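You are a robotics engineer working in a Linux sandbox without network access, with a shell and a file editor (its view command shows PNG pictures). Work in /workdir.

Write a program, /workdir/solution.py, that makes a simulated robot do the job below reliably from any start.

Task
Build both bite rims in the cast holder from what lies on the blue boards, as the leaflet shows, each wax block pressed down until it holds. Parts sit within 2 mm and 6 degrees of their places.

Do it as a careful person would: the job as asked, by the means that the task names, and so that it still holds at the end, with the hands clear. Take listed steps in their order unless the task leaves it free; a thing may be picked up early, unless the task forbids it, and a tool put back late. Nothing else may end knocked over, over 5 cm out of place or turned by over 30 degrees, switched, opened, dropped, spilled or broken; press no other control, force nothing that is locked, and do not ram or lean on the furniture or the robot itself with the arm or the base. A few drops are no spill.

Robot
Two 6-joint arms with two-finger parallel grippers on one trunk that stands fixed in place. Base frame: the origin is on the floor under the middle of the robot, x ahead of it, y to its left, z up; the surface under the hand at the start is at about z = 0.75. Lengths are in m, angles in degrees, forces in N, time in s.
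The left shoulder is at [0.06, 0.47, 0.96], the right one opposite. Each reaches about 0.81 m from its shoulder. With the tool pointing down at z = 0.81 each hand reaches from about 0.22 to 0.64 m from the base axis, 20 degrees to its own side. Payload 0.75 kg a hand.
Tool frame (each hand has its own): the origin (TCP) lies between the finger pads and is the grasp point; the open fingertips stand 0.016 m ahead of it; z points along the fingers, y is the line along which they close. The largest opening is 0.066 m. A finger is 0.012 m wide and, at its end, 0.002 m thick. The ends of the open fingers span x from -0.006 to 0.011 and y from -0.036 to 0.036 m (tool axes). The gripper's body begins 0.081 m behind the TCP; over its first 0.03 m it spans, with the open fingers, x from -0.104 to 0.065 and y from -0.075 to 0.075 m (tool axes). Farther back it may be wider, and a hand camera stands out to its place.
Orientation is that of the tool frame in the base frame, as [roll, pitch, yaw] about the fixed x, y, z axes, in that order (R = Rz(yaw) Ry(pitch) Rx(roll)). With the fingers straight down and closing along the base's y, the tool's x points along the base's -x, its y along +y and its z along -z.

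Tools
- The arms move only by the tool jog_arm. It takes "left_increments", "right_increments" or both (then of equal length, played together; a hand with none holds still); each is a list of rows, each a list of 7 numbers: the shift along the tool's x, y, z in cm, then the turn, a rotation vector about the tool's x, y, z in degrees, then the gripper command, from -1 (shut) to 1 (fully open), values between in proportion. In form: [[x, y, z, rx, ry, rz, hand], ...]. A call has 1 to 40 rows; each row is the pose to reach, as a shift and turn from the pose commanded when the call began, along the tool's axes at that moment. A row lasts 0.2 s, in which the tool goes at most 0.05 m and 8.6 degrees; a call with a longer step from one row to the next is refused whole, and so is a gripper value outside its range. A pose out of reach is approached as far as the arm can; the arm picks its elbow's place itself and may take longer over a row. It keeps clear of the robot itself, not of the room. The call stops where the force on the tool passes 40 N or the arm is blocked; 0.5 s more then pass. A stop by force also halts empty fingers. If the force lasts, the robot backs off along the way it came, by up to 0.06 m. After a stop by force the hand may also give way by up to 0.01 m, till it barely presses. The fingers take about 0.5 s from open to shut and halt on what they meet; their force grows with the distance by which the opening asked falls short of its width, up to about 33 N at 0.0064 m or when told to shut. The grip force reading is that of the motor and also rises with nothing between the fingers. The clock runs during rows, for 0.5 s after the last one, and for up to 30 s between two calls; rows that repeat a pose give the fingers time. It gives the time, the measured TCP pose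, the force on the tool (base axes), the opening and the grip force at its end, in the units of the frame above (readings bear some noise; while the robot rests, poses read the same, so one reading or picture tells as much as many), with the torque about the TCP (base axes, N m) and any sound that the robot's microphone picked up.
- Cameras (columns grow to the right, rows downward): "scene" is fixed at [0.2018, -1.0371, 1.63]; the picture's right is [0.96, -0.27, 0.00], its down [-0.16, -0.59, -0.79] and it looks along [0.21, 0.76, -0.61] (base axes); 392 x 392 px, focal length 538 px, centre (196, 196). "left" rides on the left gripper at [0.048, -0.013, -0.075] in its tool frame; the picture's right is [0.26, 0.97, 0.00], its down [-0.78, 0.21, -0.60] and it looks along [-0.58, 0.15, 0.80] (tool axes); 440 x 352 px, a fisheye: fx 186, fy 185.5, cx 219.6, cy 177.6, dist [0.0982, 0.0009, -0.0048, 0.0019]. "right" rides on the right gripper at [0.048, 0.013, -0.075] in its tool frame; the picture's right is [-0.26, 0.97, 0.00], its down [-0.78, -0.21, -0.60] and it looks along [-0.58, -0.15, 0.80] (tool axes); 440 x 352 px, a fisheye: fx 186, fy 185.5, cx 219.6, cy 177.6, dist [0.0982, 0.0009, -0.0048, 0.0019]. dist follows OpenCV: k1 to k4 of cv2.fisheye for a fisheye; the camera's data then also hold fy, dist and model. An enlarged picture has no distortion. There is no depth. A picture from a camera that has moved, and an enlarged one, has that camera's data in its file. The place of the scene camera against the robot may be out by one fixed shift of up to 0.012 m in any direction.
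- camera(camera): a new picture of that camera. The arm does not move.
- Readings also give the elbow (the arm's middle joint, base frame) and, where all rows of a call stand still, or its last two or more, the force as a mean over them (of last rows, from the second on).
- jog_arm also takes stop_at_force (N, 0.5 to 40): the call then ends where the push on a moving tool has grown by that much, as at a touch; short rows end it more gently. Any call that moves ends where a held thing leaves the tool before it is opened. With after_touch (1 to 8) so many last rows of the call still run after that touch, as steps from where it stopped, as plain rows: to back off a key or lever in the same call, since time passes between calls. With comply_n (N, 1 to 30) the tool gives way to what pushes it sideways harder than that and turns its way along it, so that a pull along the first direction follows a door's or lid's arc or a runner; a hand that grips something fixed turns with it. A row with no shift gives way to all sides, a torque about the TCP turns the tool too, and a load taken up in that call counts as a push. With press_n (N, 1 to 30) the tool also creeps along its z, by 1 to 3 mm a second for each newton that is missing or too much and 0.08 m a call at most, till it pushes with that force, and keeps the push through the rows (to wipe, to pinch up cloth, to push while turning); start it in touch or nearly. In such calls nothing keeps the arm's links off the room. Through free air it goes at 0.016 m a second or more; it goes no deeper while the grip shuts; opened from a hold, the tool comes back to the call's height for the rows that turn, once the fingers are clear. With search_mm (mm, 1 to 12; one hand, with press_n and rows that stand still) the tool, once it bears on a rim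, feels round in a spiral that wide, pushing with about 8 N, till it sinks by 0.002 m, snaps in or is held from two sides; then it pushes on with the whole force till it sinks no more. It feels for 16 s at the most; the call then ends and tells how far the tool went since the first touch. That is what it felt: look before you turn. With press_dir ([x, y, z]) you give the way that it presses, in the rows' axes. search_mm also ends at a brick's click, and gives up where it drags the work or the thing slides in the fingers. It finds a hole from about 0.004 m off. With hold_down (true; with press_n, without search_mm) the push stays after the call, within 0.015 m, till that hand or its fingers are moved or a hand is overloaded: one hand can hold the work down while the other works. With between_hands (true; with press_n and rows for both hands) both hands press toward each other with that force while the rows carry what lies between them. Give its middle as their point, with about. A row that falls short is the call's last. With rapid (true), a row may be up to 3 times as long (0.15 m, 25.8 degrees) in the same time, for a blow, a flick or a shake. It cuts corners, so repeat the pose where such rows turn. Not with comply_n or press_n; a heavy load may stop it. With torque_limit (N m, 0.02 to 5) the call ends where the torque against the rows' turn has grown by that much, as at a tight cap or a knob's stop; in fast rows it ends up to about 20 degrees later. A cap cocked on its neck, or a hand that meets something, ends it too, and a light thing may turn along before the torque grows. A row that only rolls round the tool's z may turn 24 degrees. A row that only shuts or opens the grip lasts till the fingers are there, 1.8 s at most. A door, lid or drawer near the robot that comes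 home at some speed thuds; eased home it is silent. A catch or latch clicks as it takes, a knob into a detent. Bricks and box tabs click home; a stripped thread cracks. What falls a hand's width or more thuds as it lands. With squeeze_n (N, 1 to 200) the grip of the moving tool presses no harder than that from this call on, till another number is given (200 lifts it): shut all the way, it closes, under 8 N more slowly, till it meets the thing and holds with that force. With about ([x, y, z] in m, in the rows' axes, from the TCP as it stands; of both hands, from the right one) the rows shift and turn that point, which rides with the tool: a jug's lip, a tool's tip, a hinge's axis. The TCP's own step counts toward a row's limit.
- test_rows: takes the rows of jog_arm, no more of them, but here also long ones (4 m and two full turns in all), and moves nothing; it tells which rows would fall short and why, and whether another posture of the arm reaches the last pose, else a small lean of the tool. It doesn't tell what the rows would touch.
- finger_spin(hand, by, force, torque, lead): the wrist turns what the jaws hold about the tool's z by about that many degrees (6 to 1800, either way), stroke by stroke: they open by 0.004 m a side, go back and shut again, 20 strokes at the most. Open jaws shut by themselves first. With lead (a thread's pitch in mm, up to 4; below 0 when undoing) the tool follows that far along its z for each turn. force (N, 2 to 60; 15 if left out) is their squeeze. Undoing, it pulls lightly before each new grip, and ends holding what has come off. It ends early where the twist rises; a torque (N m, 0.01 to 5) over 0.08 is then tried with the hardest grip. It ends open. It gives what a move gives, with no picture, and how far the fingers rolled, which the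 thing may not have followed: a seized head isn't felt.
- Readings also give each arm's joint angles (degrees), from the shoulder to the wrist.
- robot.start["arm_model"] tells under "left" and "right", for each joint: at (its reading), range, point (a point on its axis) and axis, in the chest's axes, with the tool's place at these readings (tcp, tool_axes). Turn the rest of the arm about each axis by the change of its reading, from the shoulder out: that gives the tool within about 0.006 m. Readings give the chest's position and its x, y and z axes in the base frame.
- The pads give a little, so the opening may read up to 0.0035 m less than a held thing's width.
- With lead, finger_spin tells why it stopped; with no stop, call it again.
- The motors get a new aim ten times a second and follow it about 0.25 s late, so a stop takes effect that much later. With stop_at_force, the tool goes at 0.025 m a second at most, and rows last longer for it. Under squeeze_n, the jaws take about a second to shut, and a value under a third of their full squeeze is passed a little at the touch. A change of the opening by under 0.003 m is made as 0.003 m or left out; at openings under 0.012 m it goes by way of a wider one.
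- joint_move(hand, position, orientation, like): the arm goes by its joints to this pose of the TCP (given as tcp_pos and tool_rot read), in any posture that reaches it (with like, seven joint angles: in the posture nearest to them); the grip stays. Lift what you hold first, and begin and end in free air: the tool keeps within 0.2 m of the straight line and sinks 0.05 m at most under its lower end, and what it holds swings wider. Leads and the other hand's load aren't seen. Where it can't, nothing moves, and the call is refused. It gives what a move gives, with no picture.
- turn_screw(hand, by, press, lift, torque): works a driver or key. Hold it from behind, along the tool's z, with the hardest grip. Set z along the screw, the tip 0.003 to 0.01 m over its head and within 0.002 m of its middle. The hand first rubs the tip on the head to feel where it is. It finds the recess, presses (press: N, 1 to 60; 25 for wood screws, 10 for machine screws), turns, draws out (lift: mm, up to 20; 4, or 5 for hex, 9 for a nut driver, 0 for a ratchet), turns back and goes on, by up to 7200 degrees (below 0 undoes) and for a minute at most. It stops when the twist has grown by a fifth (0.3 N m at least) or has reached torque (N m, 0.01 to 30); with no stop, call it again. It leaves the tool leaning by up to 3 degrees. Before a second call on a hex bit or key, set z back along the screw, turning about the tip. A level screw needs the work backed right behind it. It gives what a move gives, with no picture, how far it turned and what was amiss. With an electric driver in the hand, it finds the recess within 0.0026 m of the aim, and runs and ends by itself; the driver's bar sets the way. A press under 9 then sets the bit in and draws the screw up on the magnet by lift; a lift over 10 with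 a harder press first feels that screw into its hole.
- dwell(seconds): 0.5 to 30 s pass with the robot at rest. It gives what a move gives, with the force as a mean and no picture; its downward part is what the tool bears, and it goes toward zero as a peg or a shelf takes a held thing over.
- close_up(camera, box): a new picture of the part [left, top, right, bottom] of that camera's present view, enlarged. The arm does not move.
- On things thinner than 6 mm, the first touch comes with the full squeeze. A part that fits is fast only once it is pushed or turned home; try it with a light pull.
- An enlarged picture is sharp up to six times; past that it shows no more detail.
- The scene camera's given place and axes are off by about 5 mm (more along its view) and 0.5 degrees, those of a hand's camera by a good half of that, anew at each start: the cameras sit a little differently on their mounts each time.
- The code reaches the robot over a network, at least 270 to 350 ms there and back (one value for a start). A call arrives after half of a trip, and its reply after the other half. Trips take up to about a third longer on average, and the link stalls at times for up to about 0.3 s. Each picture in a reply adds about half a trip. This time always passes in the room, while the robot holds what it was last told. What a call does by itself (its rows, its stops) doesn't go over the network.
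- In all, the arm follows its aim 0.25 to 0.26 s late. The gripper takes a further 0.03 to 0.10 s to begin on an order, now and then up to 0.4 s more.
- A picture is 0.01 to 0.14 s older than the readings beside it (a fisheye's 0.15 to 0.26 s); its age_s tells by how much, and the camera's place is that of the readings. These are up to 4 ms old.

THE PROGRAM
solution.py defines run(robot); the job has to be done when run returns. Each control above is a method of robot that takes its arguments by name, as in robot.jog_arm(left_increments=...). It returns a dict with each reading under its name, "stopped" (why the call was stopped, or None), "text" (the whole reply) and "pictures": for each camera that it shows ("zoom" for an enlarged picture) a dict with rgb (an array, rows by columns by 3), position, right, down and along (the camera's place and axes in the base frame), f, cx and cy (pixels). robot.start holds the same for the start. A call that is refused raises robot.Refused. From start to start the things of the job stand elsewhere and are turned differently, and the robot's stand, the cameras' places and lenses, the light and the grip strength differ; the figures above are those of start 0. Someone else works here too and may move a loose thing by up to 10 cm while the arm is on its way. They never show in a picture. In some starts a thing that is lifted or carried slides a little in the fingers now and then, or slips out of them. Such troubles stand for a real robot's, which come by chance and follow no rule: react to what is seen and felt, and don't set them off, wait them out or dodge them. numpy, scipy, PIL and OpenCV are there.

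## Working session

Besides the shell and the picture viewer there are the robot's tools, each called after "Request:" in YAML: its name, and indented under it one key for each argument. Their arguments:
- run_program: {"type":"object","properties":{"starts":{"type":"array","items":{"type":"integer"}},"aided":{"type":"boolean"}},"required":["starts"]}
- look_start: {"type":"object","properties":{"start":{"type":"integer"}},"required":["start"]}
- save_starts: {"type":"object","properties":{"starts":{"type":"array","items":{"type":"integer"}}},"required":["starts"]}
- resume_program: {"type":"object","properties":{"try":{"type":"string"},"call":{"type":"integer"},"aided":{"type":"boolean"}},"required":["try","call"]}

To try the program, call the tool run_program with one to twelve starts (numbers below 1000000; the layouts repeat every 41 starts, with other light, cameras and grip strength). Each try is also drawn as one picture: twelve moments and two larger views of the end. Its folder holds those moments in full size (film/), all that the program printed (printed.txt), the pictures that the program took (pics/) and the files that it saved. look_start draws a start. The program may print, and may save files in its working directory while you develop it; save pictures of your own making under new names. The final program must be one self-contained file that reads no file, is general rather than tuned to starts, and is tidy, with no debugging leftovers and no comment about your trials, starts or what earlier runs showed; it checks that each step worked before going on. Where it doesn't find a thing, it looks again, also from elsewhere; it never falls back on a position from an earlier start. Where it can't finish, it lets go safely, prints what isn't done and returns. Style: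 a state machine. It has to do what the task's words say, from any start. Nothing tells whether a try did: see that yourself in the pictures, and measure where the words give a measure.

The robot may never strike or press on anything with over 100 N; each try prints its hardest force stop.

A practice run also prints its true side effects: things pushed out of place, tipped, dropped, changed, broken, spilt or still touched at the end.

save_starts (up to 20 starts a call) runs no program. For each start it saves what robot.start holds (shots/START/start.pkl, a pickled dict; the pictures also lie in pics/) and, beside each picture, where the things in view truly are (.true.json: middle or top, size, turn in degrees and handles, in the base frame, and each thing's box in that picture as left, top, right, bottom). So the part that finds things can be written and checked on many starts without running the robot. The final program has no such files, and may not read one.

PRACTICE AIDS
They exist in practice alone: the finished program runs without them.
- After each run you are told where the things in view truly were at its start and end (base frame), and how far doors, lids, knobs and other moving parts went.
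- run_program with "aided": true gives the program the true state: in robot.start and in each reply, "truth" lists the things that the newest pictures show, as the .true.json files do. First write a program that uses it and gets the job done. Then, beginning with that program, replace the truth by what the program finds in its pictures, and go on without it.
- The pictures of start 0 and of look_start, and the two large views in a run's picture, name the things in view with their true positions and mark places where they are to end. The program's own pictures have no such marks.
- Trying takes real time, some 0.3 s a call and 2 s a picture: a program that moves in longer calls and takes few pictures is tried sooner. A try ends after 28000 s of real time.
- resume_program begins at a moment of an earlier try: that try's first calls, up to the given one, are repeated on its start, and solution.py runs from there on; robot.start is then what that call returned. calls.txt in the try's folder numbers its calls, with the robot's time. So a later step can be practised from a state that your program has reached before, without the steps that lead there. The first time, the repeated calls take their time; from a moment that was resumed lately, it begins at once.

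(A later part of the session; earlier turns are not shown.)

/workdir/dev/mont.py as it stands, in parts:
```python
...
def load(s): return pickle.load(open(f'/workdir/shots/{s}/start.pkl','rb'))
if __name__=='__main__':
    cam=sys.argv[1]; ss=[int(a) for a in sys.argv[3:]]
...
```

View /workdir/runs/003_start2/film.png

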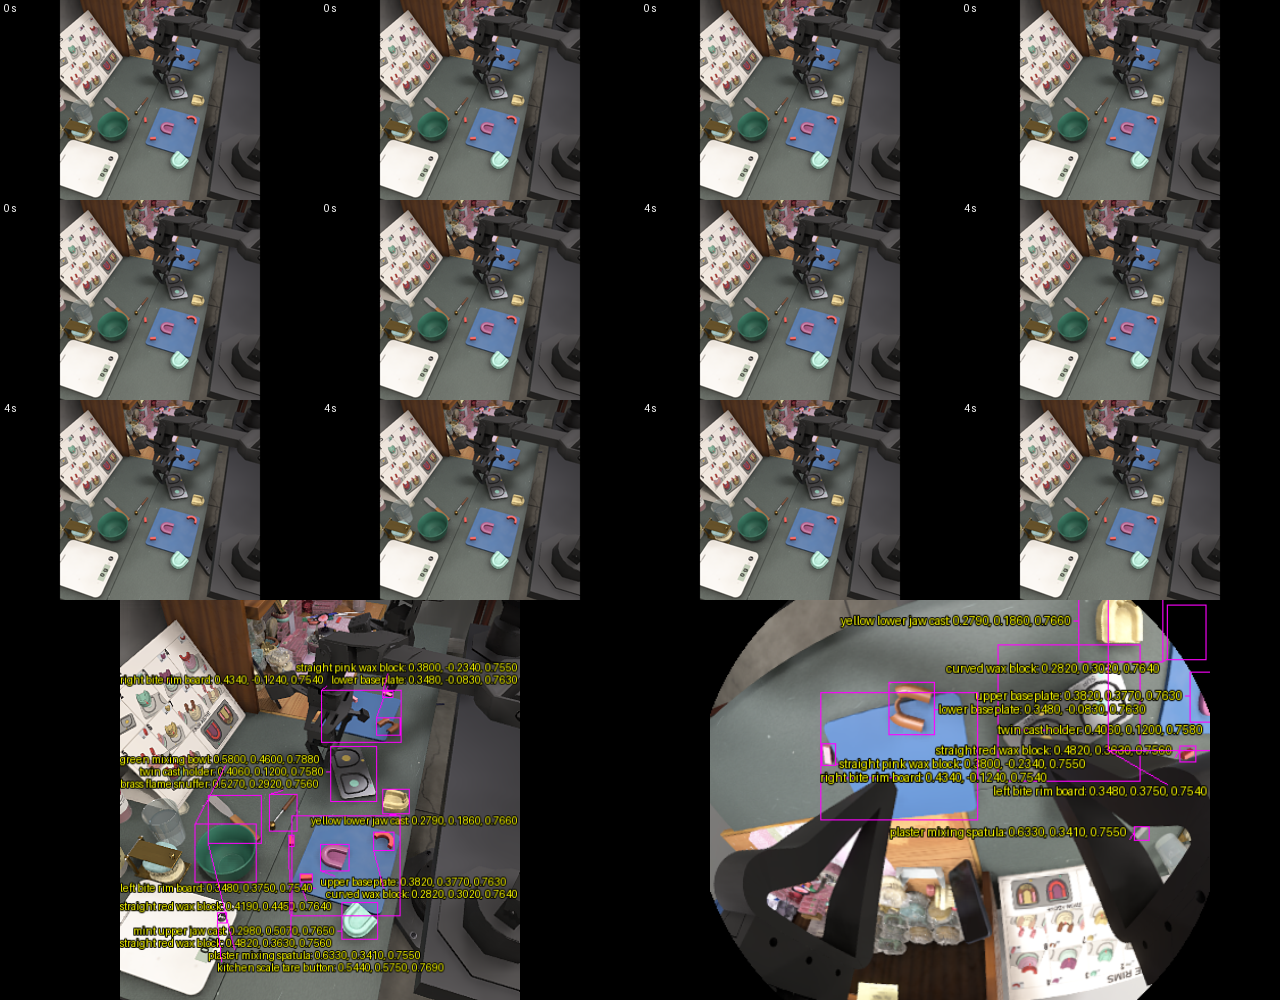

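```bash
cd /workdir; cat > dev/tile.py <<'E'
import sys,numpy as np,cv2
from PIL import Image
def tile(ims,n=3,sz=None,labels=None):
    if sz is None: sz=max(max(i.shape[:2]) for i in ims)
    out=[]
    for k,i in enumerate(ims):
        s=sz/max(i.shape[:2]); i=cv2.resize(i,None,fx=s,fy=s,interpolation=cv2.INTER_CUBIC if s>=1 else cv2.INTER_AREA)
        if i.ndim==2: i=np.dstack([i]*3)
        c=np.zeros((sz,sz,3),np.uint8); c[:i.shape[0],:i.shape[1]]=i[:sz,:sz,:3]
        if labels: cv2.putText(c,str(labels[k]),(4,16),0,0.5,(255,255,0),1)
        out.append(c)
    while len(out)%n: out.append(out[0]*0)
    return np.vstack([np.hstack(out[i:i+n]) for i in range(0,len(out),n)])
if __name__=='__main__':
    o,n,sz=sys.argv[1],int(sys.argv[2]),int(sys.argv[3]); fs=sys.argv[4:]
    Image.fromarray(tile([np.array(Image.open(f).convert('RGB')) for f in fs],n,sz,[f.split('/')[-1] for f in fs])).save(o)
E
python3 dev/tile.py view/a.png 3 560 runs/003_start2/pics/*zoom.png
```

```text
(no output)
```

View /workdir/view/a.png

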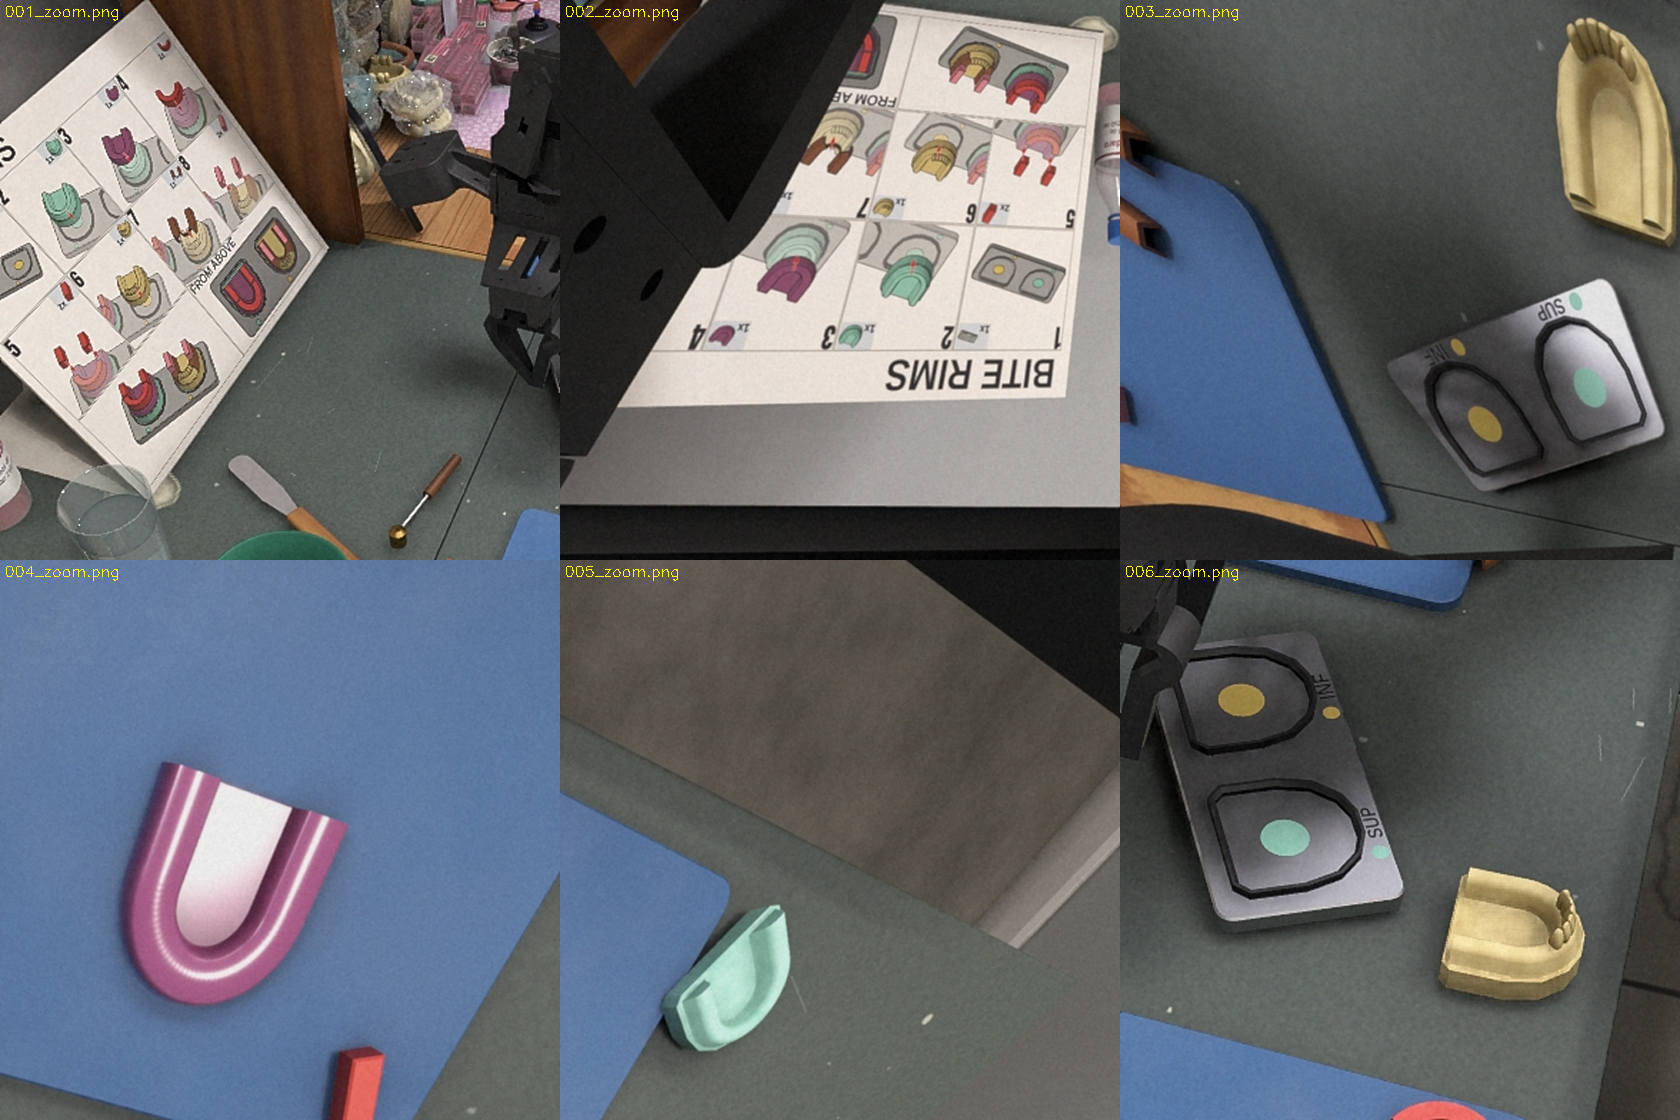

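```bash
cd /workdir; cat > solution.py <<'E'
import numpy as np,pickle
def run(robot):
    out=[]
    for y in (20,65,110,155):
        for x in (0,40,80):
            r=robot.close_up(camera="scene",box=[x,y,x+60,y+60]); out.append(r['pictures']['zoom'])
    pickle.dump(out,open('leaf.pkl','wb'))
E
```

```text
(no output)
```

Request:
run_program:
  starts: [2]

```text
start 2: the program ran to its end; ended at 6 s after 12 calls; force stops 0; side effects: none; picture: runs/004_start2/film.png
truly, at the start (base frame, m): twin cast holder middle [0.406, 0.12, 0.758], turned -63.0 degrees; mint upper jaw cast middle [0.298, 0.507, 0.765], turned 153.0 degrees; upper baseplate middle [0.382, 0.377, 0.763], turned 89.0 degrees; yellow lower jaw cast middle [0.279, 0.186, 0.766], turned -89.0 degrees; lower baseplate middle [0.348, -0.083, 0.763], turned -31.0 degrees; curved wax block middle [0.282, 0.302, 0.764], turned -25.0 degrees; straight red wax block middle [0.419, 0.445, 0.764], turned -69.0 degrees; straight red wax block middle [0.482, 0.363, 0.756], turned -157.0 degrees; straight pink wax block middle [0.38, -0.234, 0.755], turned 93.0 degrees; straight pink wax block middle [0.474, -0.171, 0.764], turned 58.0 degrees; right bite rim board middle [0.434, -0.124, 0.754], turned -93.0 degrees; brass flame snuffer middle [0.527, 0.292, 0.756], turned -100.0 degrees; left bite rim board middle [0.348, 0.375, 0.754], turned -91.0 degrees; plaster mixing spatula middle [0.633, 0.341, 0.755], turned -28.0 degrees; green mixing bowl middle [0.58, 0.46, 0.788], turned -90.0 degrees; kitchen scale tare button middle [0.544, 0.575, 0.769], slid to -0.0 (shut 0.0, open 0.002)
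truly, at the end (base frame, m): twin cast holder middle [0.406, 0.12, 0.758], turned -63.0 degrees; mint upper jaw cast middle [0.298, 0.507, 0.765], turned 153.0 degrees; upper baseplate middle [0.382, 0.377, 0.763], turned 89.0 degrees; yellow lower jaw cast middle [0.279, 0.186, 0.766], turned -89.0 degrees; lower baseplate middle [0.348, -0.083, 0.763], turned -31.0 degrees; curved wax block middle [0.282, 0.302, 0.764], turned -25.0 degrees; straight red wax block middle [0.419, 0.445, 0.764], turned -69.0 degrees; straight red wax block middle [0.482, 0.363, 0.756], turned -157.0 degrees; straight pink wax block middle [0.38, -0.234, 0.755], turned 93.0 degrees; straight pink wax block middle [0.474, -0.171, 0.764], turned 58.0 degrees; right bite rim board middle [0.434, -0.124, 0.754], turned -93.0 degrees; brass flame snuffer middle [0.527, 0.292, 0.756], turned -100.0 degrees; left bite rim board middle [0.348, 0.375, 0.754], turned -91.0 degrees; plaster mixing spatula middle [0.633, 0.341, 0.755], turned -28.0 degrees; green mixing bowl middle [0.58, 0.46, 0.788], turned -90.0 degrees; kitchen scale tare button middle [0.544, 0.575, 0.769], slid to -0.0 (shut 0.0, open 0.002)
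truly, parts that move: kitchen scale tare button slides from 0 (shut) to 2 (open) mm: -0 at the start, -0 to -0 on the way, -0 at the end
```

```bash
cd /workdir; ls runs/004_start2; python3 - <<'E'
import pickle,numpy as np,cv2
from PIL import Image
Z=pickle.load(open('runs/004_start2/leaf.pkl','rb'))
f0=393.6
# leaflet corners from 001 zoom (560 scale): 
z1=dict(f=734.8,cx=365.9,cy=328.5)
def toN(p): p=np.array(p)*392/560; return [(p[0]-z1['cx'])/z1['f'],(p[1]-z1['cy'])/z1['f']]
TR=toN((150,2));BR=toN((330,245));BL=toN((140,497));TL=toN((-95,205))
W,H=1600,1300
M=cv2.getPerspectiveTransform(np.float32([[0,0],[W,0],[W,H],[0,H]]),np.float32([TL,TR,BR,BL]))
u,v=np.meshgrid(np.arange(W),np.arange(H));P=np.dstack([u,v,u*0+1])@M.T;P=P[...,:2]/P[...,2:]
acc=np.zeros((H,W,3));ws=np.zeros((H,W,1))
for z in Z:
    x=(P[...,0]*z['f']+z['cx']).astype('f4');y=(P[...,1]*z['f']+z['cy']).astype('f4')
    w=np.clip(np.minimum(np.minimum(x,391-x),np.minimum(y,391-y)),0,30)[...,None]
    acc+=w*cv2.remap(z['rgb'],x,y,cv2.INTER_CUBIC);ws+=w
Image.fromarray((acc/np.maximum(ws,1e-6)).clip(0,255).astype('u1')).save('view/a.png')
E
```

```text
calls.txt
film
film.png
leaf.pkl
pics
printed.txt
solution.py
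```

View /workdir/view/a.png

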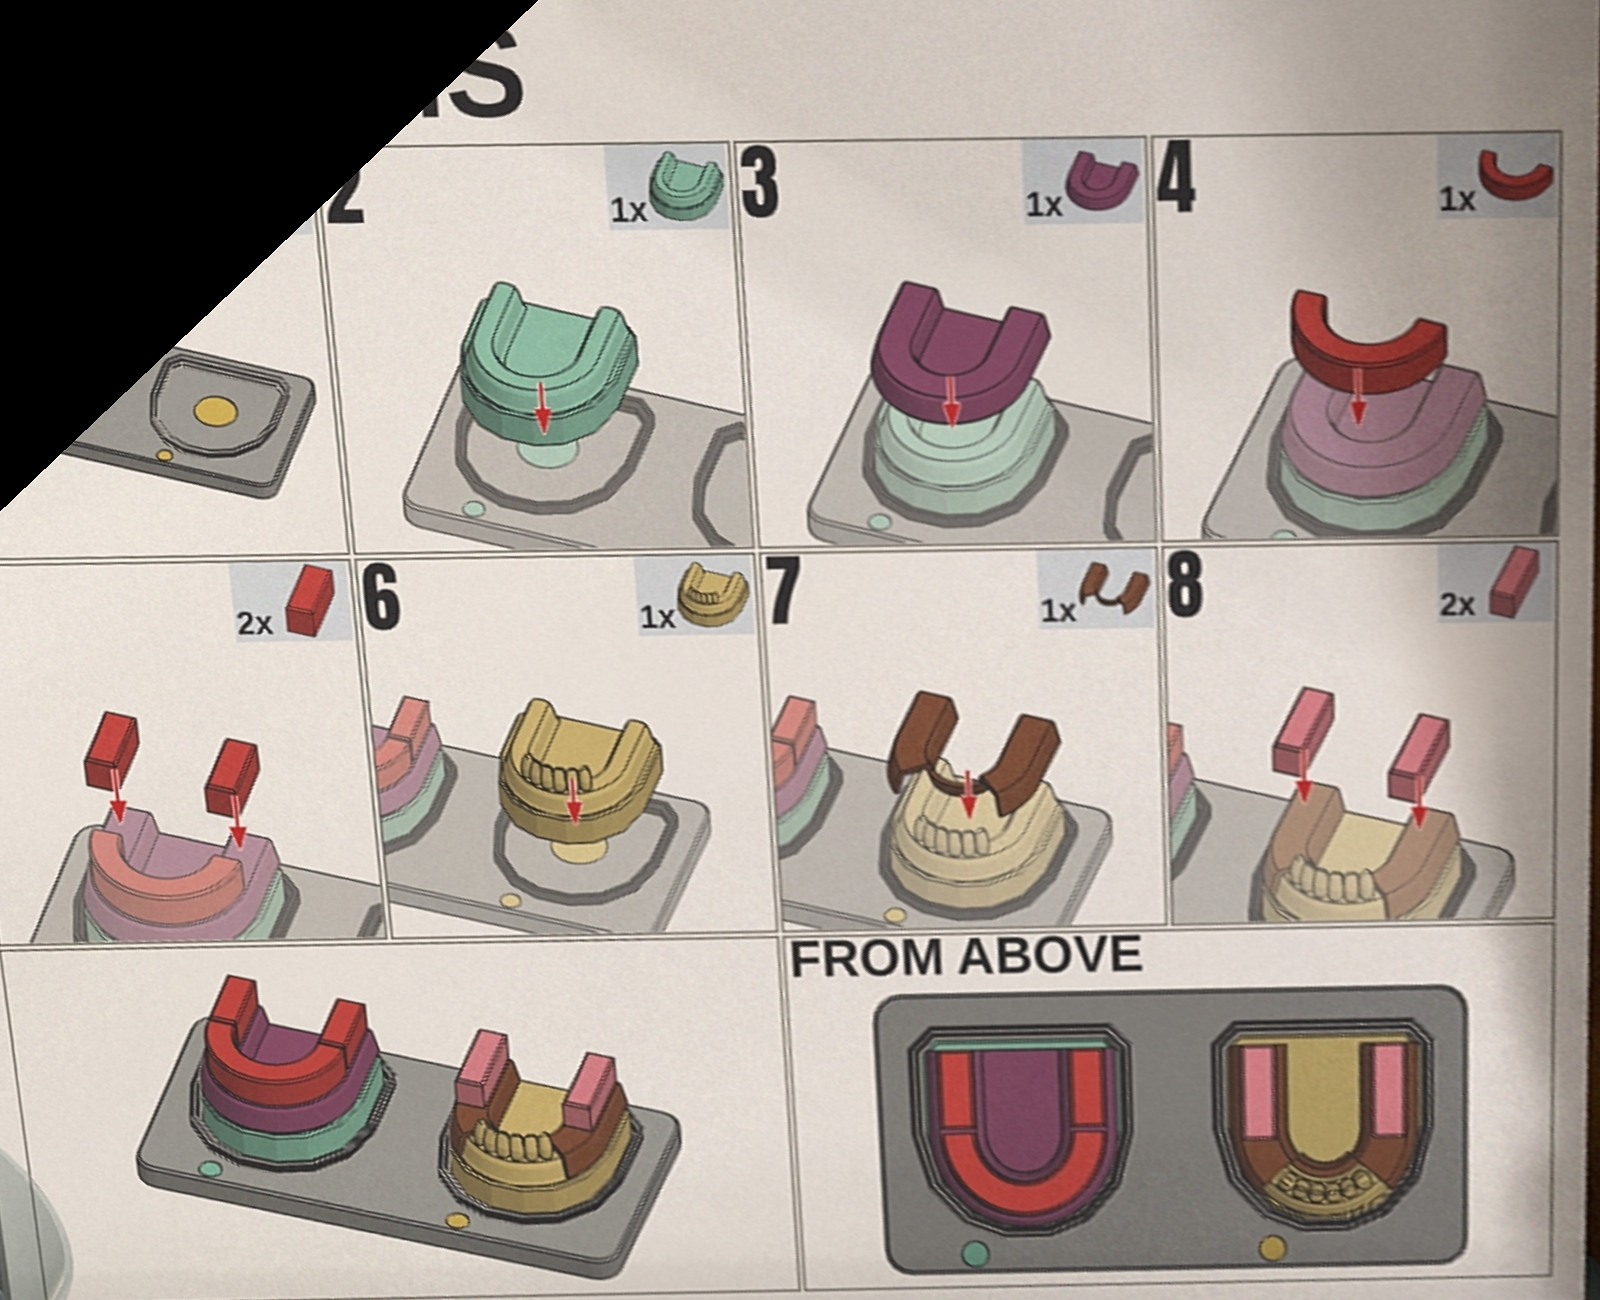

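```bash
cd /workdir; cp view/a.png view/leaflet.png; cat > dev/truth.py <<'E'
import json
def truth(s):
    seen={}
    for c in ['scene','left','right']:
        d=json.load(open(f'/workdir/shots/{s}/pics/000_{c}.true.json'))
        for t in d['things']:
            seen[(t['name'],tuple(t['centre']))]=t
    return list(seen.values())
E
python3 - <<'E'
import sys; sys.path.insert(0,'dev')
from truth import truth
from collections import defaultdict
D=defaultdict(list)
for s in range(20):
    for t in truth(s):
        D[t['name']].append((s,t))
for n,l in D.items():
    print('==',n,l[0][1].get('size'),len(l))
    if any(k in n for k in ('wax','cast','baseplate','board')):
        print('; '.join(f"{s}: {t['centre'][0]:.2f},{t['centre'][1]:.2f},{t['centre'][2]:.3f} y{t['yaw']:.0f} t{t['tilt']}" for s,t in l))
    else: print(set(tuple(t['centre']) for s,t in l))
E
```

```text
== twin cast holder [0.176, 0.086, 0.016] 20
0: 0.40,-0.04,0.758 y169 t0; 1: 0.52,0.01,0.758 y148 t0; 2: 0.41,0.12,0.758 y-63 t0; 3: 0.52,-0.05,0.758 y-93 t0; 4: 0.55,-0.09,0.758 y1 t0; 5: 0.59,0.07,0.758 y84 t0; 6: 0.54,-0.01,0.758 y156 t0; 7: 0.42,0.13,0.758 y-43 t0; 8: 0.47,0.02,0.758 y-76 t0; 9: 0.52,0.05,0.758 y157 t0; 10: 0.48,-0.01,0.758 y-84 t0; 11: 0.50,0.06,0.758 y-89 t0; 12: 0.51,0.03,0.758 y-88 t0; 13: 0.37,0.17,0.758 y174 t0; 14: 0.54,0.06,0.758 y155 t0; 15: 0.54,0.03,0.758 y-92 t0; 16: 0.44,0.01,0.758 y-77 t0; 17: 0.44,0.04,0.758 y179 t0; 18: 0.40,-0.03,0.758 y-135 t0; 19: 0.57,-0.03,0.758 y-40 t0
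== mint upper jaw cast [0.058, 0.057, 0.023] 20
0: 0.52,0.30,0.766 y4 t8; 1: 0.36,0.29,0.769 y99 t0; 2: 0.30,0.51,0.765 y153 t8; 3: 0.50,0.32,0.767 y54 t11; 4: 0.42,0.20,0.769 y40 t0; 5: 0.53,0.40,0.768 y92 t13; 6: 0.50,0.43,0.761 y-144 t0; 7: 0.30,0.46,0.769 y-49 t11; 8: 0.52,0.36,0.767 y-71 t11; 9: 0.36,0.47,0.761 y0 t0; 10: 0.44,0.38,0.761 y-176 t0; 11: 0.40,0.32,0.769 y-64 t0; 12: 0.49,0.21,0.769 y103 t0; 13: 0.43,0.43,0.769 y6 t0; 14: 0.50,0.42,0.769 y7 t0; 15: 0.48,0.37,0.769 y-177 t0; 16: 0.39,0.25,0.769 y-73 t0; 17: 0.41,0.14,0.766 y92 t9; 18: 0.51,0.36,0.761 y-79 t0; 19: 0.41,-0.02,0.761 y-58 t0
== upper baseplate [0.056, 0.055, 0.01] 20
0: 0.40,0.17,0.763 y33 t0; 1: 0.36,0.40,0.755 y12 t0; 2: 0.38,0.38,0.763 y89 t0; 3: 0.37,0.39,0.755 y63 t0; 4: 0.44,0.10,0.763 y-109 t0; 5: 0.55,0.31,0.763 y-158 t0; 6: 0.36,0.24,0.763 y-31 t0; 7: 0.25,0.14,0.755 y-180 t0; 8: 0.46,0.20,0.763 y-90 t0; 9: 0.48,0.48,0.755 y128 t0; 10: 0.37,0.17,0.763 y55 t0; 11: 0.34,0.14,0.755 y113 t0; 12: 0.35,0.20,0.763 y152 t0; 13: 0.30,0.29,0.763 y5 t0; 14: 0.46,0.28,0.763 y59 t0; 15: 0.34,-0.04,0.755 y68 t0; 16: 0.38,0.43,0.755 y128 t0; 17: 0.40,0.29,0.763 y29 t0; 18: 0.40,0.36,0.755 y164 t0; 19: 0.50,0.25,0.763 y-178 t0
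== yellow lower jaw cast [0.058, 0.057, 0.032] 20
0: 0.46,-0.36,0.774 y17 t0; 1: 0.37,-0.26,0.774 y21 t0; 2: 0.28,0.19,0.766 y-89 t0; 3: 0.55,-0.27,0.766 y-134 t0; 4: 0.49,-0.48,0.766 y128 t0; 5: 0.55,-0.31,0.766 y107 t0; 6: 0.33,-0.04,0.766 y-158 t0; 7: 0.28,0.23,0.771 y-175 t10; 8: 0.65,-0.13,0.766 y-169 t0; 9: 0.33,-0.11,0.773 y19 t11; 10: 0.64,-0.18,0.766 y-143 t0; 11: 0.32,-0.25,0.774 y-34 t0; 12: 0.38,-0.01,0.766 y-40 t0; 13: 0.47,-0.05,0.773 y-168 t13; 14: 0.40,-0.10,0.774 y-57 t0; 15: 0.48,-0.35,0.766 y-10 t0; 16: 0.30,-0.11,0.770 y162 t8; 17: 0.44,-0.12,0.774 y6 t0; 18: 0.37,-0.36,0.774 y178 t13; 19: 0.42,-0.18,0.774 y-99 t0
== lower baseplate [0.056, 0.045, 0.01] 20
0: 0.33,-0.31,0.763 y-84 t0; 1: 0.49,-0.30,0.763 y-118 t0; 2: 0.35,-0.08,0.763 y-31 t0; 3: 0.36,-0.34,0.763 y-10 t0; 4: 0.55,-0.26,0.755 y-30 t0; 5: 0.43,-0.28,0.759 y-115 t8; 6: 0.34,-0.12,0.762 y-173 t16; 7: 0.46,-0.18,0.755 y93 t0; 8: 0.50,-0.27,0.763 y16 t0; 9: 0.39,-0.30,0.761 y-167 t13; 10: 0.34,-0.16,0.763 y12 t0; 11: 0.37,-0.04,0.761 y-166 t13; 12: 0.42,-0.32,0.759 y-154 t7; 13: 0.40,-0.22,0.761 y-21 t12; 14: 0.55,-0.22,0.763 y113 t0; 15: 0.43,-0.04,0.755 y-28 t0; 16: 0.48,-0.26,0.759 y-153 t8; 17: 0.41,-0.29,0.763 y-21 t0; 18: 0.52,-0.28,0.763 y-162 t0; 19: 0.46,-0.36,0.762 y126 t12
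== curved wax block [0.049, 0.026, 0.012] 20
0: 0.55,-0.03,0.756 y-147 t0; 1: 0.47,0.15,0.762 y41 t21; 2: 0.28,0.30,0.764 y-25 t0; 3: 0.42,-0.02,0.756 y-166 t0; 4: 0.34,0.31,0.756 y150 t0; 5: 0.46,0.04,0.756 y-90 t0; 6: 0.51,0.34,0.761 y-180 t22; 7: 0.21,0.37,0.762 y80 t20; 8: 0.37,0.41,0.756 y-166 t0; 9: 0.38,0.23,0.764 y146 t0; 10: 0.36,-0.04,0.756 y-154 t0; 11: 0.40,0.49,0.756 y106 t0; 12: 0.45,0.43,0.756 y-39 t0; 13: 0.37,0.55,0.756 y19 t0; 14: 0.35,0.01,0.756 y59 t0; 15: 0.40,0.23,0.764 y-57 t0; 16: 0.42,0.15,0.763 y59 t17; 17: 0.33,0.44,0.756 y-108 t0; 18: 0.54,0.03,0.756 y-155 t0; 19: 0.55,0.16,0.764 y177 t0
== straight red wax block [0.01, 0.024, 0.012] 40
0: 0.51,0.18,0.764 y-16 t0; 0: 0.52,-0.10,0.756 y-15 t0; 1: 0.45,0.40,0.756 y80 t0; 1: 0.31,0.01,0.756 y178 t0; 2: 0.42,0.45,0.764 y-69 t0; 2: 0.48,0.36,0.756 y-157 t0; 3: 0.41,0.04,0.756 y162 t0; 3: 0.34,0.03,0.756 y115 t0; 4: 0.29,0.26,0.756 y59 t0; 4: 0.38,-0.05,0.756 y-5 t0; 5: 0.41,0.19,0.764 y-148 t0; 5: 0.50,-0.01,0.756 y149 t0; 6: 0.33,0.17,0.764 y-76 t0; 6: 0.42,0.26,0.764 y-1 t0; 7: 0.39,0.51,0.756 y101 t0; 7: 0.21,0.26,0.756 y151 t0; 8: 0.39,0.30,0.764 y89 t0; 8: 0.32,0.03,0.756 y-149 t0; 9: 0.38,0.03,0.756 y80 t0; 9: 0.31,0.21,0.760 y100 t22; 10: 0.49,0.26,0.764 y26 t0; 10: 0.38,0.01,0.756 y-93 t0; 11: 0.40,0.07,0.756 y-50 t0; 11: 0.48,-0.06,0.764 y-136 t0; 12: 0.32,0.10,0.756 y2 t0; 12: 0.41,0.08,0.756 y-19 t0; 13: 0.30,0.52,0.756 y88 t0; 13: 0.44,0.06,0.756 y-97 t0; 14: 0.39,0.31,0.764 y169 t0; 14: 0.40,0.07,0.756 y122 t0; 15: 0.30,0.25,0.756 y25 t0; 15: 0.36,0.41,0.756 y51 t0; 16: 0.34,0.15,0.764 y25 t0; 16: 0.29,0.24,0.764 y94 t0; 17: 0.51,0.33,0.764 y146 t0; 17: 0.38,0.40,0.756 y156 t0; 18: 0.47,0.12,0.764 y165 t0; 18: 0.44,0.10,0.764 y14 t0; 19: 0.59,0.26,0.756 y79 t0; 19: 0.42,0.06,0.756 y-158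 t0
== straight pink wax block [0.01, 0.029, 0.012] 40
0: 0.65,-0.23,0.756 y-6 t0; 0: 0.38,-0.33,0.764 y44 t0; 1: 0.49,-0.10,0.756 y-80 t0; 1: 0.37,0.13,0.756 y68 t0; 2: 0.38,-0.23,0.755 y93 t90; 2: 0.47,-0.17,0.764 y58 t0; 3: 0.41,-0.08,0.756 y127 t0; 3: 0.36,-0.07,0.756 y-9 t0; 4: 0.37,-0.12,0.756 y143 t0; 4: 0.55,-0.32,0.756 y-29 t0; 5: 0.34,-0.22,0.756 y127 t0; 5: 0.59,-0.22,0.756 y-172 t0; 6: 0.32,0.03,0.756 y120 t0; 6: 0.49,-0.23,0.764 y-86 t0; 7: 0.39,-0.14,0.764 y164 t0; 7: 0.23,0.05,0.756 y-50 t0; 8: 0.37,0.01,0.756 y48 t0; 8: 0.33,-0.06,0.756 y-45 t0; 9: 0.35,0.12,0.756 y-124 t0; 9: 0.51,-0.14,0.764 y-148 t0; 10: 0.34,0.05,0.756 y117 t0; 10: 0.32,-0.36,0.755 y-122 t90; 11: 0.32,-0.14,0.764 y77 t0; 11: 0.49,-0.14,0.762 y-88 t28; 12: 0.37,-0.12,0.756 y80 t0; 12: 0.34,-0.22,0.756 y-147 t0; 13: 0.42,0.02,0.756 y102 t0; 13: 0.26,-0.16,0.756 y-58 t0; 14: 0.33,-0.20,0.756 y-71 t0; 14: 0.46,-0.32,0.756 y-43 t0; 15: 0.55,-0.13,0.756 y-52 t0; 15: 0.43,-0.27,0.764 y-43 t0; 16: 0.28,0.04,0.756 y-95 t0; 16: 0.33,0.01,0.756 y28 t0; 17: 0.60,-0.14,0.756 y62 t0; 17: 0.31,0.04,0.756 y-43 t0; 18: 0.44,-0.26,0.764 y91 t0; 18: 0.36,-0.20,0.764 y25 t0; 19: 0.60,-0.21,0.756 y-137 t0; 19: 0.48,-0.28,0.764 y155 t0
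== right bite rim board [0.2, 0.19, 0.008] 20
0: 0.41,-0.27,0.754 y-93 t0; 1: 0.41,-0.24,0.754 y-91 t0; 2: 0.43,-0.12,0.754 y-93 t0; 3: 0.41,-0.27,0.754 y-90 t0; 4: 0.41,-0.30,0.754 y-90 t0; 5: 0.47,-0.16,0.754 y-88 t0; 6: 0.41,-0.23,0.754 y-93 t0; 7: 0.30,-0.11,0.754 y-90 t0; 8: 0.41,-0.20,0.754 y-90 t0; 9: 0.43,-0.20,0.754 y-91 t0; 10: 0.41,-0.25,0.754 y-90 t0; 11: 0.39,-0.15,0.754 y-90 t0; 12: 0.52,-0.21,0.754 y-101 t0; 13: 0.37,-0.12,0.754 y-88 t0; 14: 0.46,-0.15,0.754 y-92 t0; 15: 0.40,-0.20,0.754 y-88 t0; 16: 0.37,-0.24,0.754 y-91 t0; 17: 0.40,-0.19,0.754 y-92 t0; 18: 0.45,-0.25,0.754 y-86 t0; 19: 0.47,-0.26,0.754 y-94 t0
== left bite rim board [0.2, 0.19, 0.008] 20
0: 0.42,0.17,0.754 y-86 t0; 1: 0.41,0.26,0.754 y-88 t0; 2: 0.35,0.38,0.754 y-91 t0; 3: 0.40,0.21,0.754 y-91 t0; 4: 0.43,0.15,0.754 y-94 t0; 5: 0.46,0.29,0.754 y-88 t0; 6: 0.42,0.24,0.754 y-85 t0; 7: 0.32,0.35,0.754 y-90 t0; 8: 0.41,0.25,0.754 y-90 t0; 9: 0.41,0.30,0.754 y-90 t0; 10: 0.42,0.20,0.754 y-91 t0; 11: 0.40,0.30,0.754 y-90 t0; 12: 0.41,0.25,0.754 y-90 t0; 13: 0.37,0.34,0.754 y-90 t0; 14: 0.44,0.32,0.754 y-90 t0; 15: 0.43,0.28,0.754 y-93 t0; 16: 0.36,0.25,0.754 y-90 t0; 17: 0.43,0.26,0.754 y-89 t0; 18: 0.42,0.19,0.754 y-95 t0; 19: 0.47,0.20,0.754 y-90 t0
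== yellow note [0.084, 0.058, 0.005] 2
{(0.742, -0.432, 1.027), (0.642, -0.232, 1.027)}
== white plastic dish [0.094, 0.092, 0.016] 2
{(0.655, -0.214, 1.067), (0.755, -0.414, 1.067)}
== brass flame snuffer [0.114, 0.017, 0.018] 18
{(0.527, 0.192, 0.756), (0.577, 0.142, 0.756), (0.477, 0.292, 0.756), (0.577, 0.242, 0.756), (0.577, 0.092, 0.756), (0.527, 0.292, 0.756), (0.577, 0.192, 0.756)}
== black phone [0.076, 0.164, 0.01] 2
{(0.763, -0.28, 0.829), (0.663, -0.08, 0.829)}
== plaster mixing spatula [0.186, 0.022, 0.011] 14
{(0.683, 0.141, 0.755), (0.633, 0.241, 0.755), (0.683, 0.291, 0.755), (0.683, 0.191, 0.755), (0.683, 0.241, 0.755), (0.633, 0.341, 0.755)}
== green mixing bowl [0.12, 0.117, 0.076] 14
{(0.63, 0.26, 0.788), (0.63, 0.36, 0.788), (0.63, 0.41, 0.788), (0.58, 0.46, 0.788), (0.63, 0.31, 0.788), (0.58, 0.36, 0.788)}
== kitchen scale tare button None 7
{(0.544, 0.575, 0.769), (0.544, 0.475, 0.769), (0.594, 0.425, 0.769), (0.594, 0.475, 0.769), (0.594, 0.525, 0.769)}
== top bench drawer unit drawer None 2
{(0.549, 0.35, 0.636), (0.549, 0.3, 0.636)}
```

```bash
cd /workdir; cat > solution.py <<'E'
import numpy as np,pickle,time
from scipy.spatial.transform import Rotation as Ro
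def run(robot):
    log=[]
    def show(tag,r,t0):
        print(tag,'real %.2f'%(time.time()-t0),'clk',r['clock'],r['left_tcp_pos'],r['left_tool_rot'],r['left_contact_force'],r['left_joint angles'],r['stopped'],list(r.get('pictures',{})))
        log.append((tag,{k:v for k,v in r.items() if k!='pictures'}))
    t=time.time(); r=robot.joint_move(hand='left',position=[0.40,0.20,0.88],orientation=[180,0,180]); show('jm',r,t); print(r['text'])
    t=time.time(); r=robot.dwell(seconds=1); show('dw',r,t)
    t=time.time(); r=robot.jog_arm(left_increments=[[0,0,0,0,0,0,1]]); show('j0',r,t); print(r['text'])
    for ax in range(6):
        st=0.2 if ax<3 else 1.0
        for sg in [1]*5+[-1]*7+[1]*2:
            row=[0]*6+[1]; row[ax]=sg*st
            t=time.time(); r=robot.jog_arm(left_increments=[row]); show('ax%d %+d'%(ax,sg),r,t)
    print(robot.test_rows(left_increments=[[-30,0,0,0,0,0,1]])['text'])
    pickle.dump(log,open('log.pkl','wb'))
E
```

```text
(no output)
```

Request:
run_program:
  starts: [2]
  aided: true

```text
start 2: the program ran to its end; ended at 92 s after 88 calls; force stops 0; side effects: none; picture: runs/005_start2/film.png
truly, at the start (base frame, m): twin cast holder middle [0.406, 0.12, 0.758], turned -63.0 degrees; mint upper jaw cast middle [0.298, 0.507, 0.765], turned 153.0 degrees; upper baseplate middle [0.382, 0.377, 0.763], turned 89.0 degrees; yellow lower jaw cast middle [0.279, 0.186, 0.766], turned -89.0 degrees; lower baseplate middle [0.348, -0.083, 0.763], turned -31.0 degrees; curved wax block middle [0.282, 0.302, 0.764], turned -25.0 degrees; straight red wax block middle [0.419, 0.445, 0.764], turned -69.0 degrees; straight red wax block middle [0.482, 0.363, 0.756], turned -157.0 degrees; straight pink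 wax block middle [0.38, -0.234, 0.755], turned 93.0 degrees; straight pink wax block middle [0.474, -0.171, 0.764], turned 58.0 degrees; right bite rim board middle [0.434, -0.124, 0.754], turned -93.0 degrees; brass flame snuffer middle [0.527, 0.292, 0.756], turned -100.0 degrees; left bite rim board middle [0.348, 0.375, 0.754], turned -91.0 degrees; plaster mixing spatula middle [0.633, 0.341, 0.755], turned -28.0 degrees; green mixing bowl middle [0.58, 0.46, 0.788], turned -90.0 degrees; kitchen scale tare button middle [0.544, 0.575, 0.769], slid to -0.0 (shut 0.0, open 0.002)
truly, at the end (base frame, m): twin cast holder middle [0.406, 0.12, 0.758], turned -63.0 degrees; mint upper jaw cast middle [0.298, 0.507, 0.765], turned 153.0 degrees; upper baseplate middle [0.382, 0.377, 0.763], turned 89.0 degrees; yellow lower jaw cast middle [0.279, 0.186, 0.766], turned -89.0 degrees; lower baseplate middle [0.348, -0.083, 0.763], turned -31.0 degrees; curved wax block middle [0.282, 0.302, 0.764], turned -25.0 degrees; straight red wax block middle [0.419, 0.445, 0.764], turned -69.0 degrees; straight red wax block middle [0.482, 0.363, 0.756], turned -157.0 degrees; straight pink wax block middle [0.38, -0.234, 0.755], turned 93.0 degrees; straight pink wax block middle [0.474, -0.171, 0.764], turned 58.0 degrees; brass flame snuffer middle [0.527, 0.292, 0.756], turned -100.0 degrees; left bite rim board middle [0.348, 0.375, 0.754], turned -91.0 degrees; right bite rim board middle [0.434, -0.124, 0.754], turned -93.0 degrees; plaster mixing spatula middle [0.633, 0.341, 0.755], turned -28.0 degrees; green mixing bowl middle [0.58, 0.46, 0.788], turned -90.0 degrees; black phone middle [0.713, -0.08, 0.829], turned -46.0 degrees
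truly, parts that move: kitchen scale tare button slides from 0 (shut) to 2 (open) mm: -0 at the start, -0 to -0 on the way, -0 at the end
.8 [0.3977, 0.2025, 0.8665] [178.8, 0.1, -179.8] [11.2, -8.7, -3.0] [38.9, 22.9, 0.0, 96.5, -1.2, 61.4, 39.6] None []
ax4 +1 real 0.92 clk 75.8 [0.3958, 0.2024, 0.8666] [178.8, -0.3, -179.9] [0.6, -0.9, -5.6] [38.9, 22.9, 0.0, 96.5, -0.8, 61.7, 39.3] None []
ax4 +1 real 0.66 clk 76.8 [0.3944, 0.2025, 0.8682] [179.1, -1.2, 180.0] [-2.8, 1.8, -4.0] [38.6, 22.9, 0.0, 96.1, 0.0, 62.5, 38.6] None []
ax5 +1 real 0.79 clk 77.8 [0.3955, 0.2028, 0.8699] [178.9, -1.2, 179.1] [-3.8, 2.7, -3.0] [38.6, 22.8, 0.0, 95.8, -0.1, 63.0, 37.7] None []
ax5 +1 real 1.22 clk 78.9 [0.3958, 0.2025, 0.8701] [179.0, -1.2, 178.1] [2.9, -2.9, -0.5] [38.6, 22.8, 0.0, 95.7, -0.1, 63.0, 36.7] None []
ax5 +1 real 0.82 clk 79.9 [0.3962, 0.2024, 0.8703] [179.1, -1.1, 177.2] [4.8, -4.4, -0.5] [38.6, 22.8, 0.0, 95.7, -0.1, 62.8, 35.8] None []
ax5 +1 real 0.86 clk 81.0 [0.3956, 0.2024, 0.8705] [179.1, -1.3, 176.2] [-3.4, 2.9, -3.7] [38.6, 22.8, 0.0, 95.7, 0.0, 63.1, 34.7] None []
ax5 +1 real 0.86 clk 82.0 [0.3963, 0.202, 0.8707] [179.2, -1.1, 175.1] [2.4, -2.2, -0.5] [38.6, 22.8, 0.0, 95.7, 0.0, 62.9, 33.6] None []
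ax5 -1 real 1.04 clk 83.0 [0.3966, 0.2023, 0.8708] [179.1, -1.0, 176.1] [2.3, -0.9, -0.8] [38.6, 22.8, 0.0, 95.7, -0.1, 62.9, 34.7] None []
ax5 -1 real 1.30 clk 84.1 [0.396, 0.2023, 0.8709] [179.1, -1.2, 176.8] [-4.6, 3.5, -2.4] [38.6, 22.8, 0.0, 95.7, 0.0, 63.1, 35.3] None []
ax5 -1 real 0.94 clk 85.1 [0.3962, 0.2026, 0.8709] [179.0, -1.1, 177.8] [0.8, -1.0, -1.5] [38.6, 22.8, 0.0, 95.7, -0.1, 63.1, 36.3] None []
ax5 -1 real 0.95 clk 86.1 [0.3965, 0.2018, 0.871] [179.2, -1.1, 178.7] [-1.8, 0.9, -1.2] [38.6, 22.8, 0.0, 95.7, 0.0, 63.0, 37.2] None []
ax5 -1 real 0.98 clk 87.2 [0.3968, 0.2022, 0.8711] [179.1, -1.0, 179.7] [2.8, -1.1, -1.1] [38.6, 22.8, 0.0, 95.6, -0.1, 63.0, 38.3] None []
ax5 -1 real 1.26 clk 88.2 [0.3962, 0.2022, 0.8712] [179.0, -1.1, -179.6] [-4.4, 3.3, -2.5] [38.6, 22.8, 0.0, 95.6, 0.0, 63.1, 38.9] None []
ax5 -1 real 1.65 clk 89.2 [0.3964, 0.2024, 0.8713] [178.9, -1.0, -177.9] [-2.8, 2.5, -1.5] [38.6, 22.8, 0.0, 95.6, -0.1, 63.1, 40.7] None []
ax5 +1 real 1.43 clk 90.4 [0.3958, 0.2017, 0.8713] [179.2, -1.2, -179.1] [-2.7, 1.2, -1.2] [38.6, 22.8, 0.0, 95.6, 0.2, 63.1, 39.3] None []
ax5 +1 real 1.30 clk 91.4 [0.3965, 0.2022, 0.8716] [179.0, -1.1, -179.9] [1.4, -0.8, -0.5] [38.6, 22.8, 0.0, 95.6, 0.0, 63.1, 38.6] None []
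left hand would fall short: row 1 (row 1: the arm is stretched; short by 0.111 m and 0.0 degrees; no clear posture reaches the last pose from here)
```

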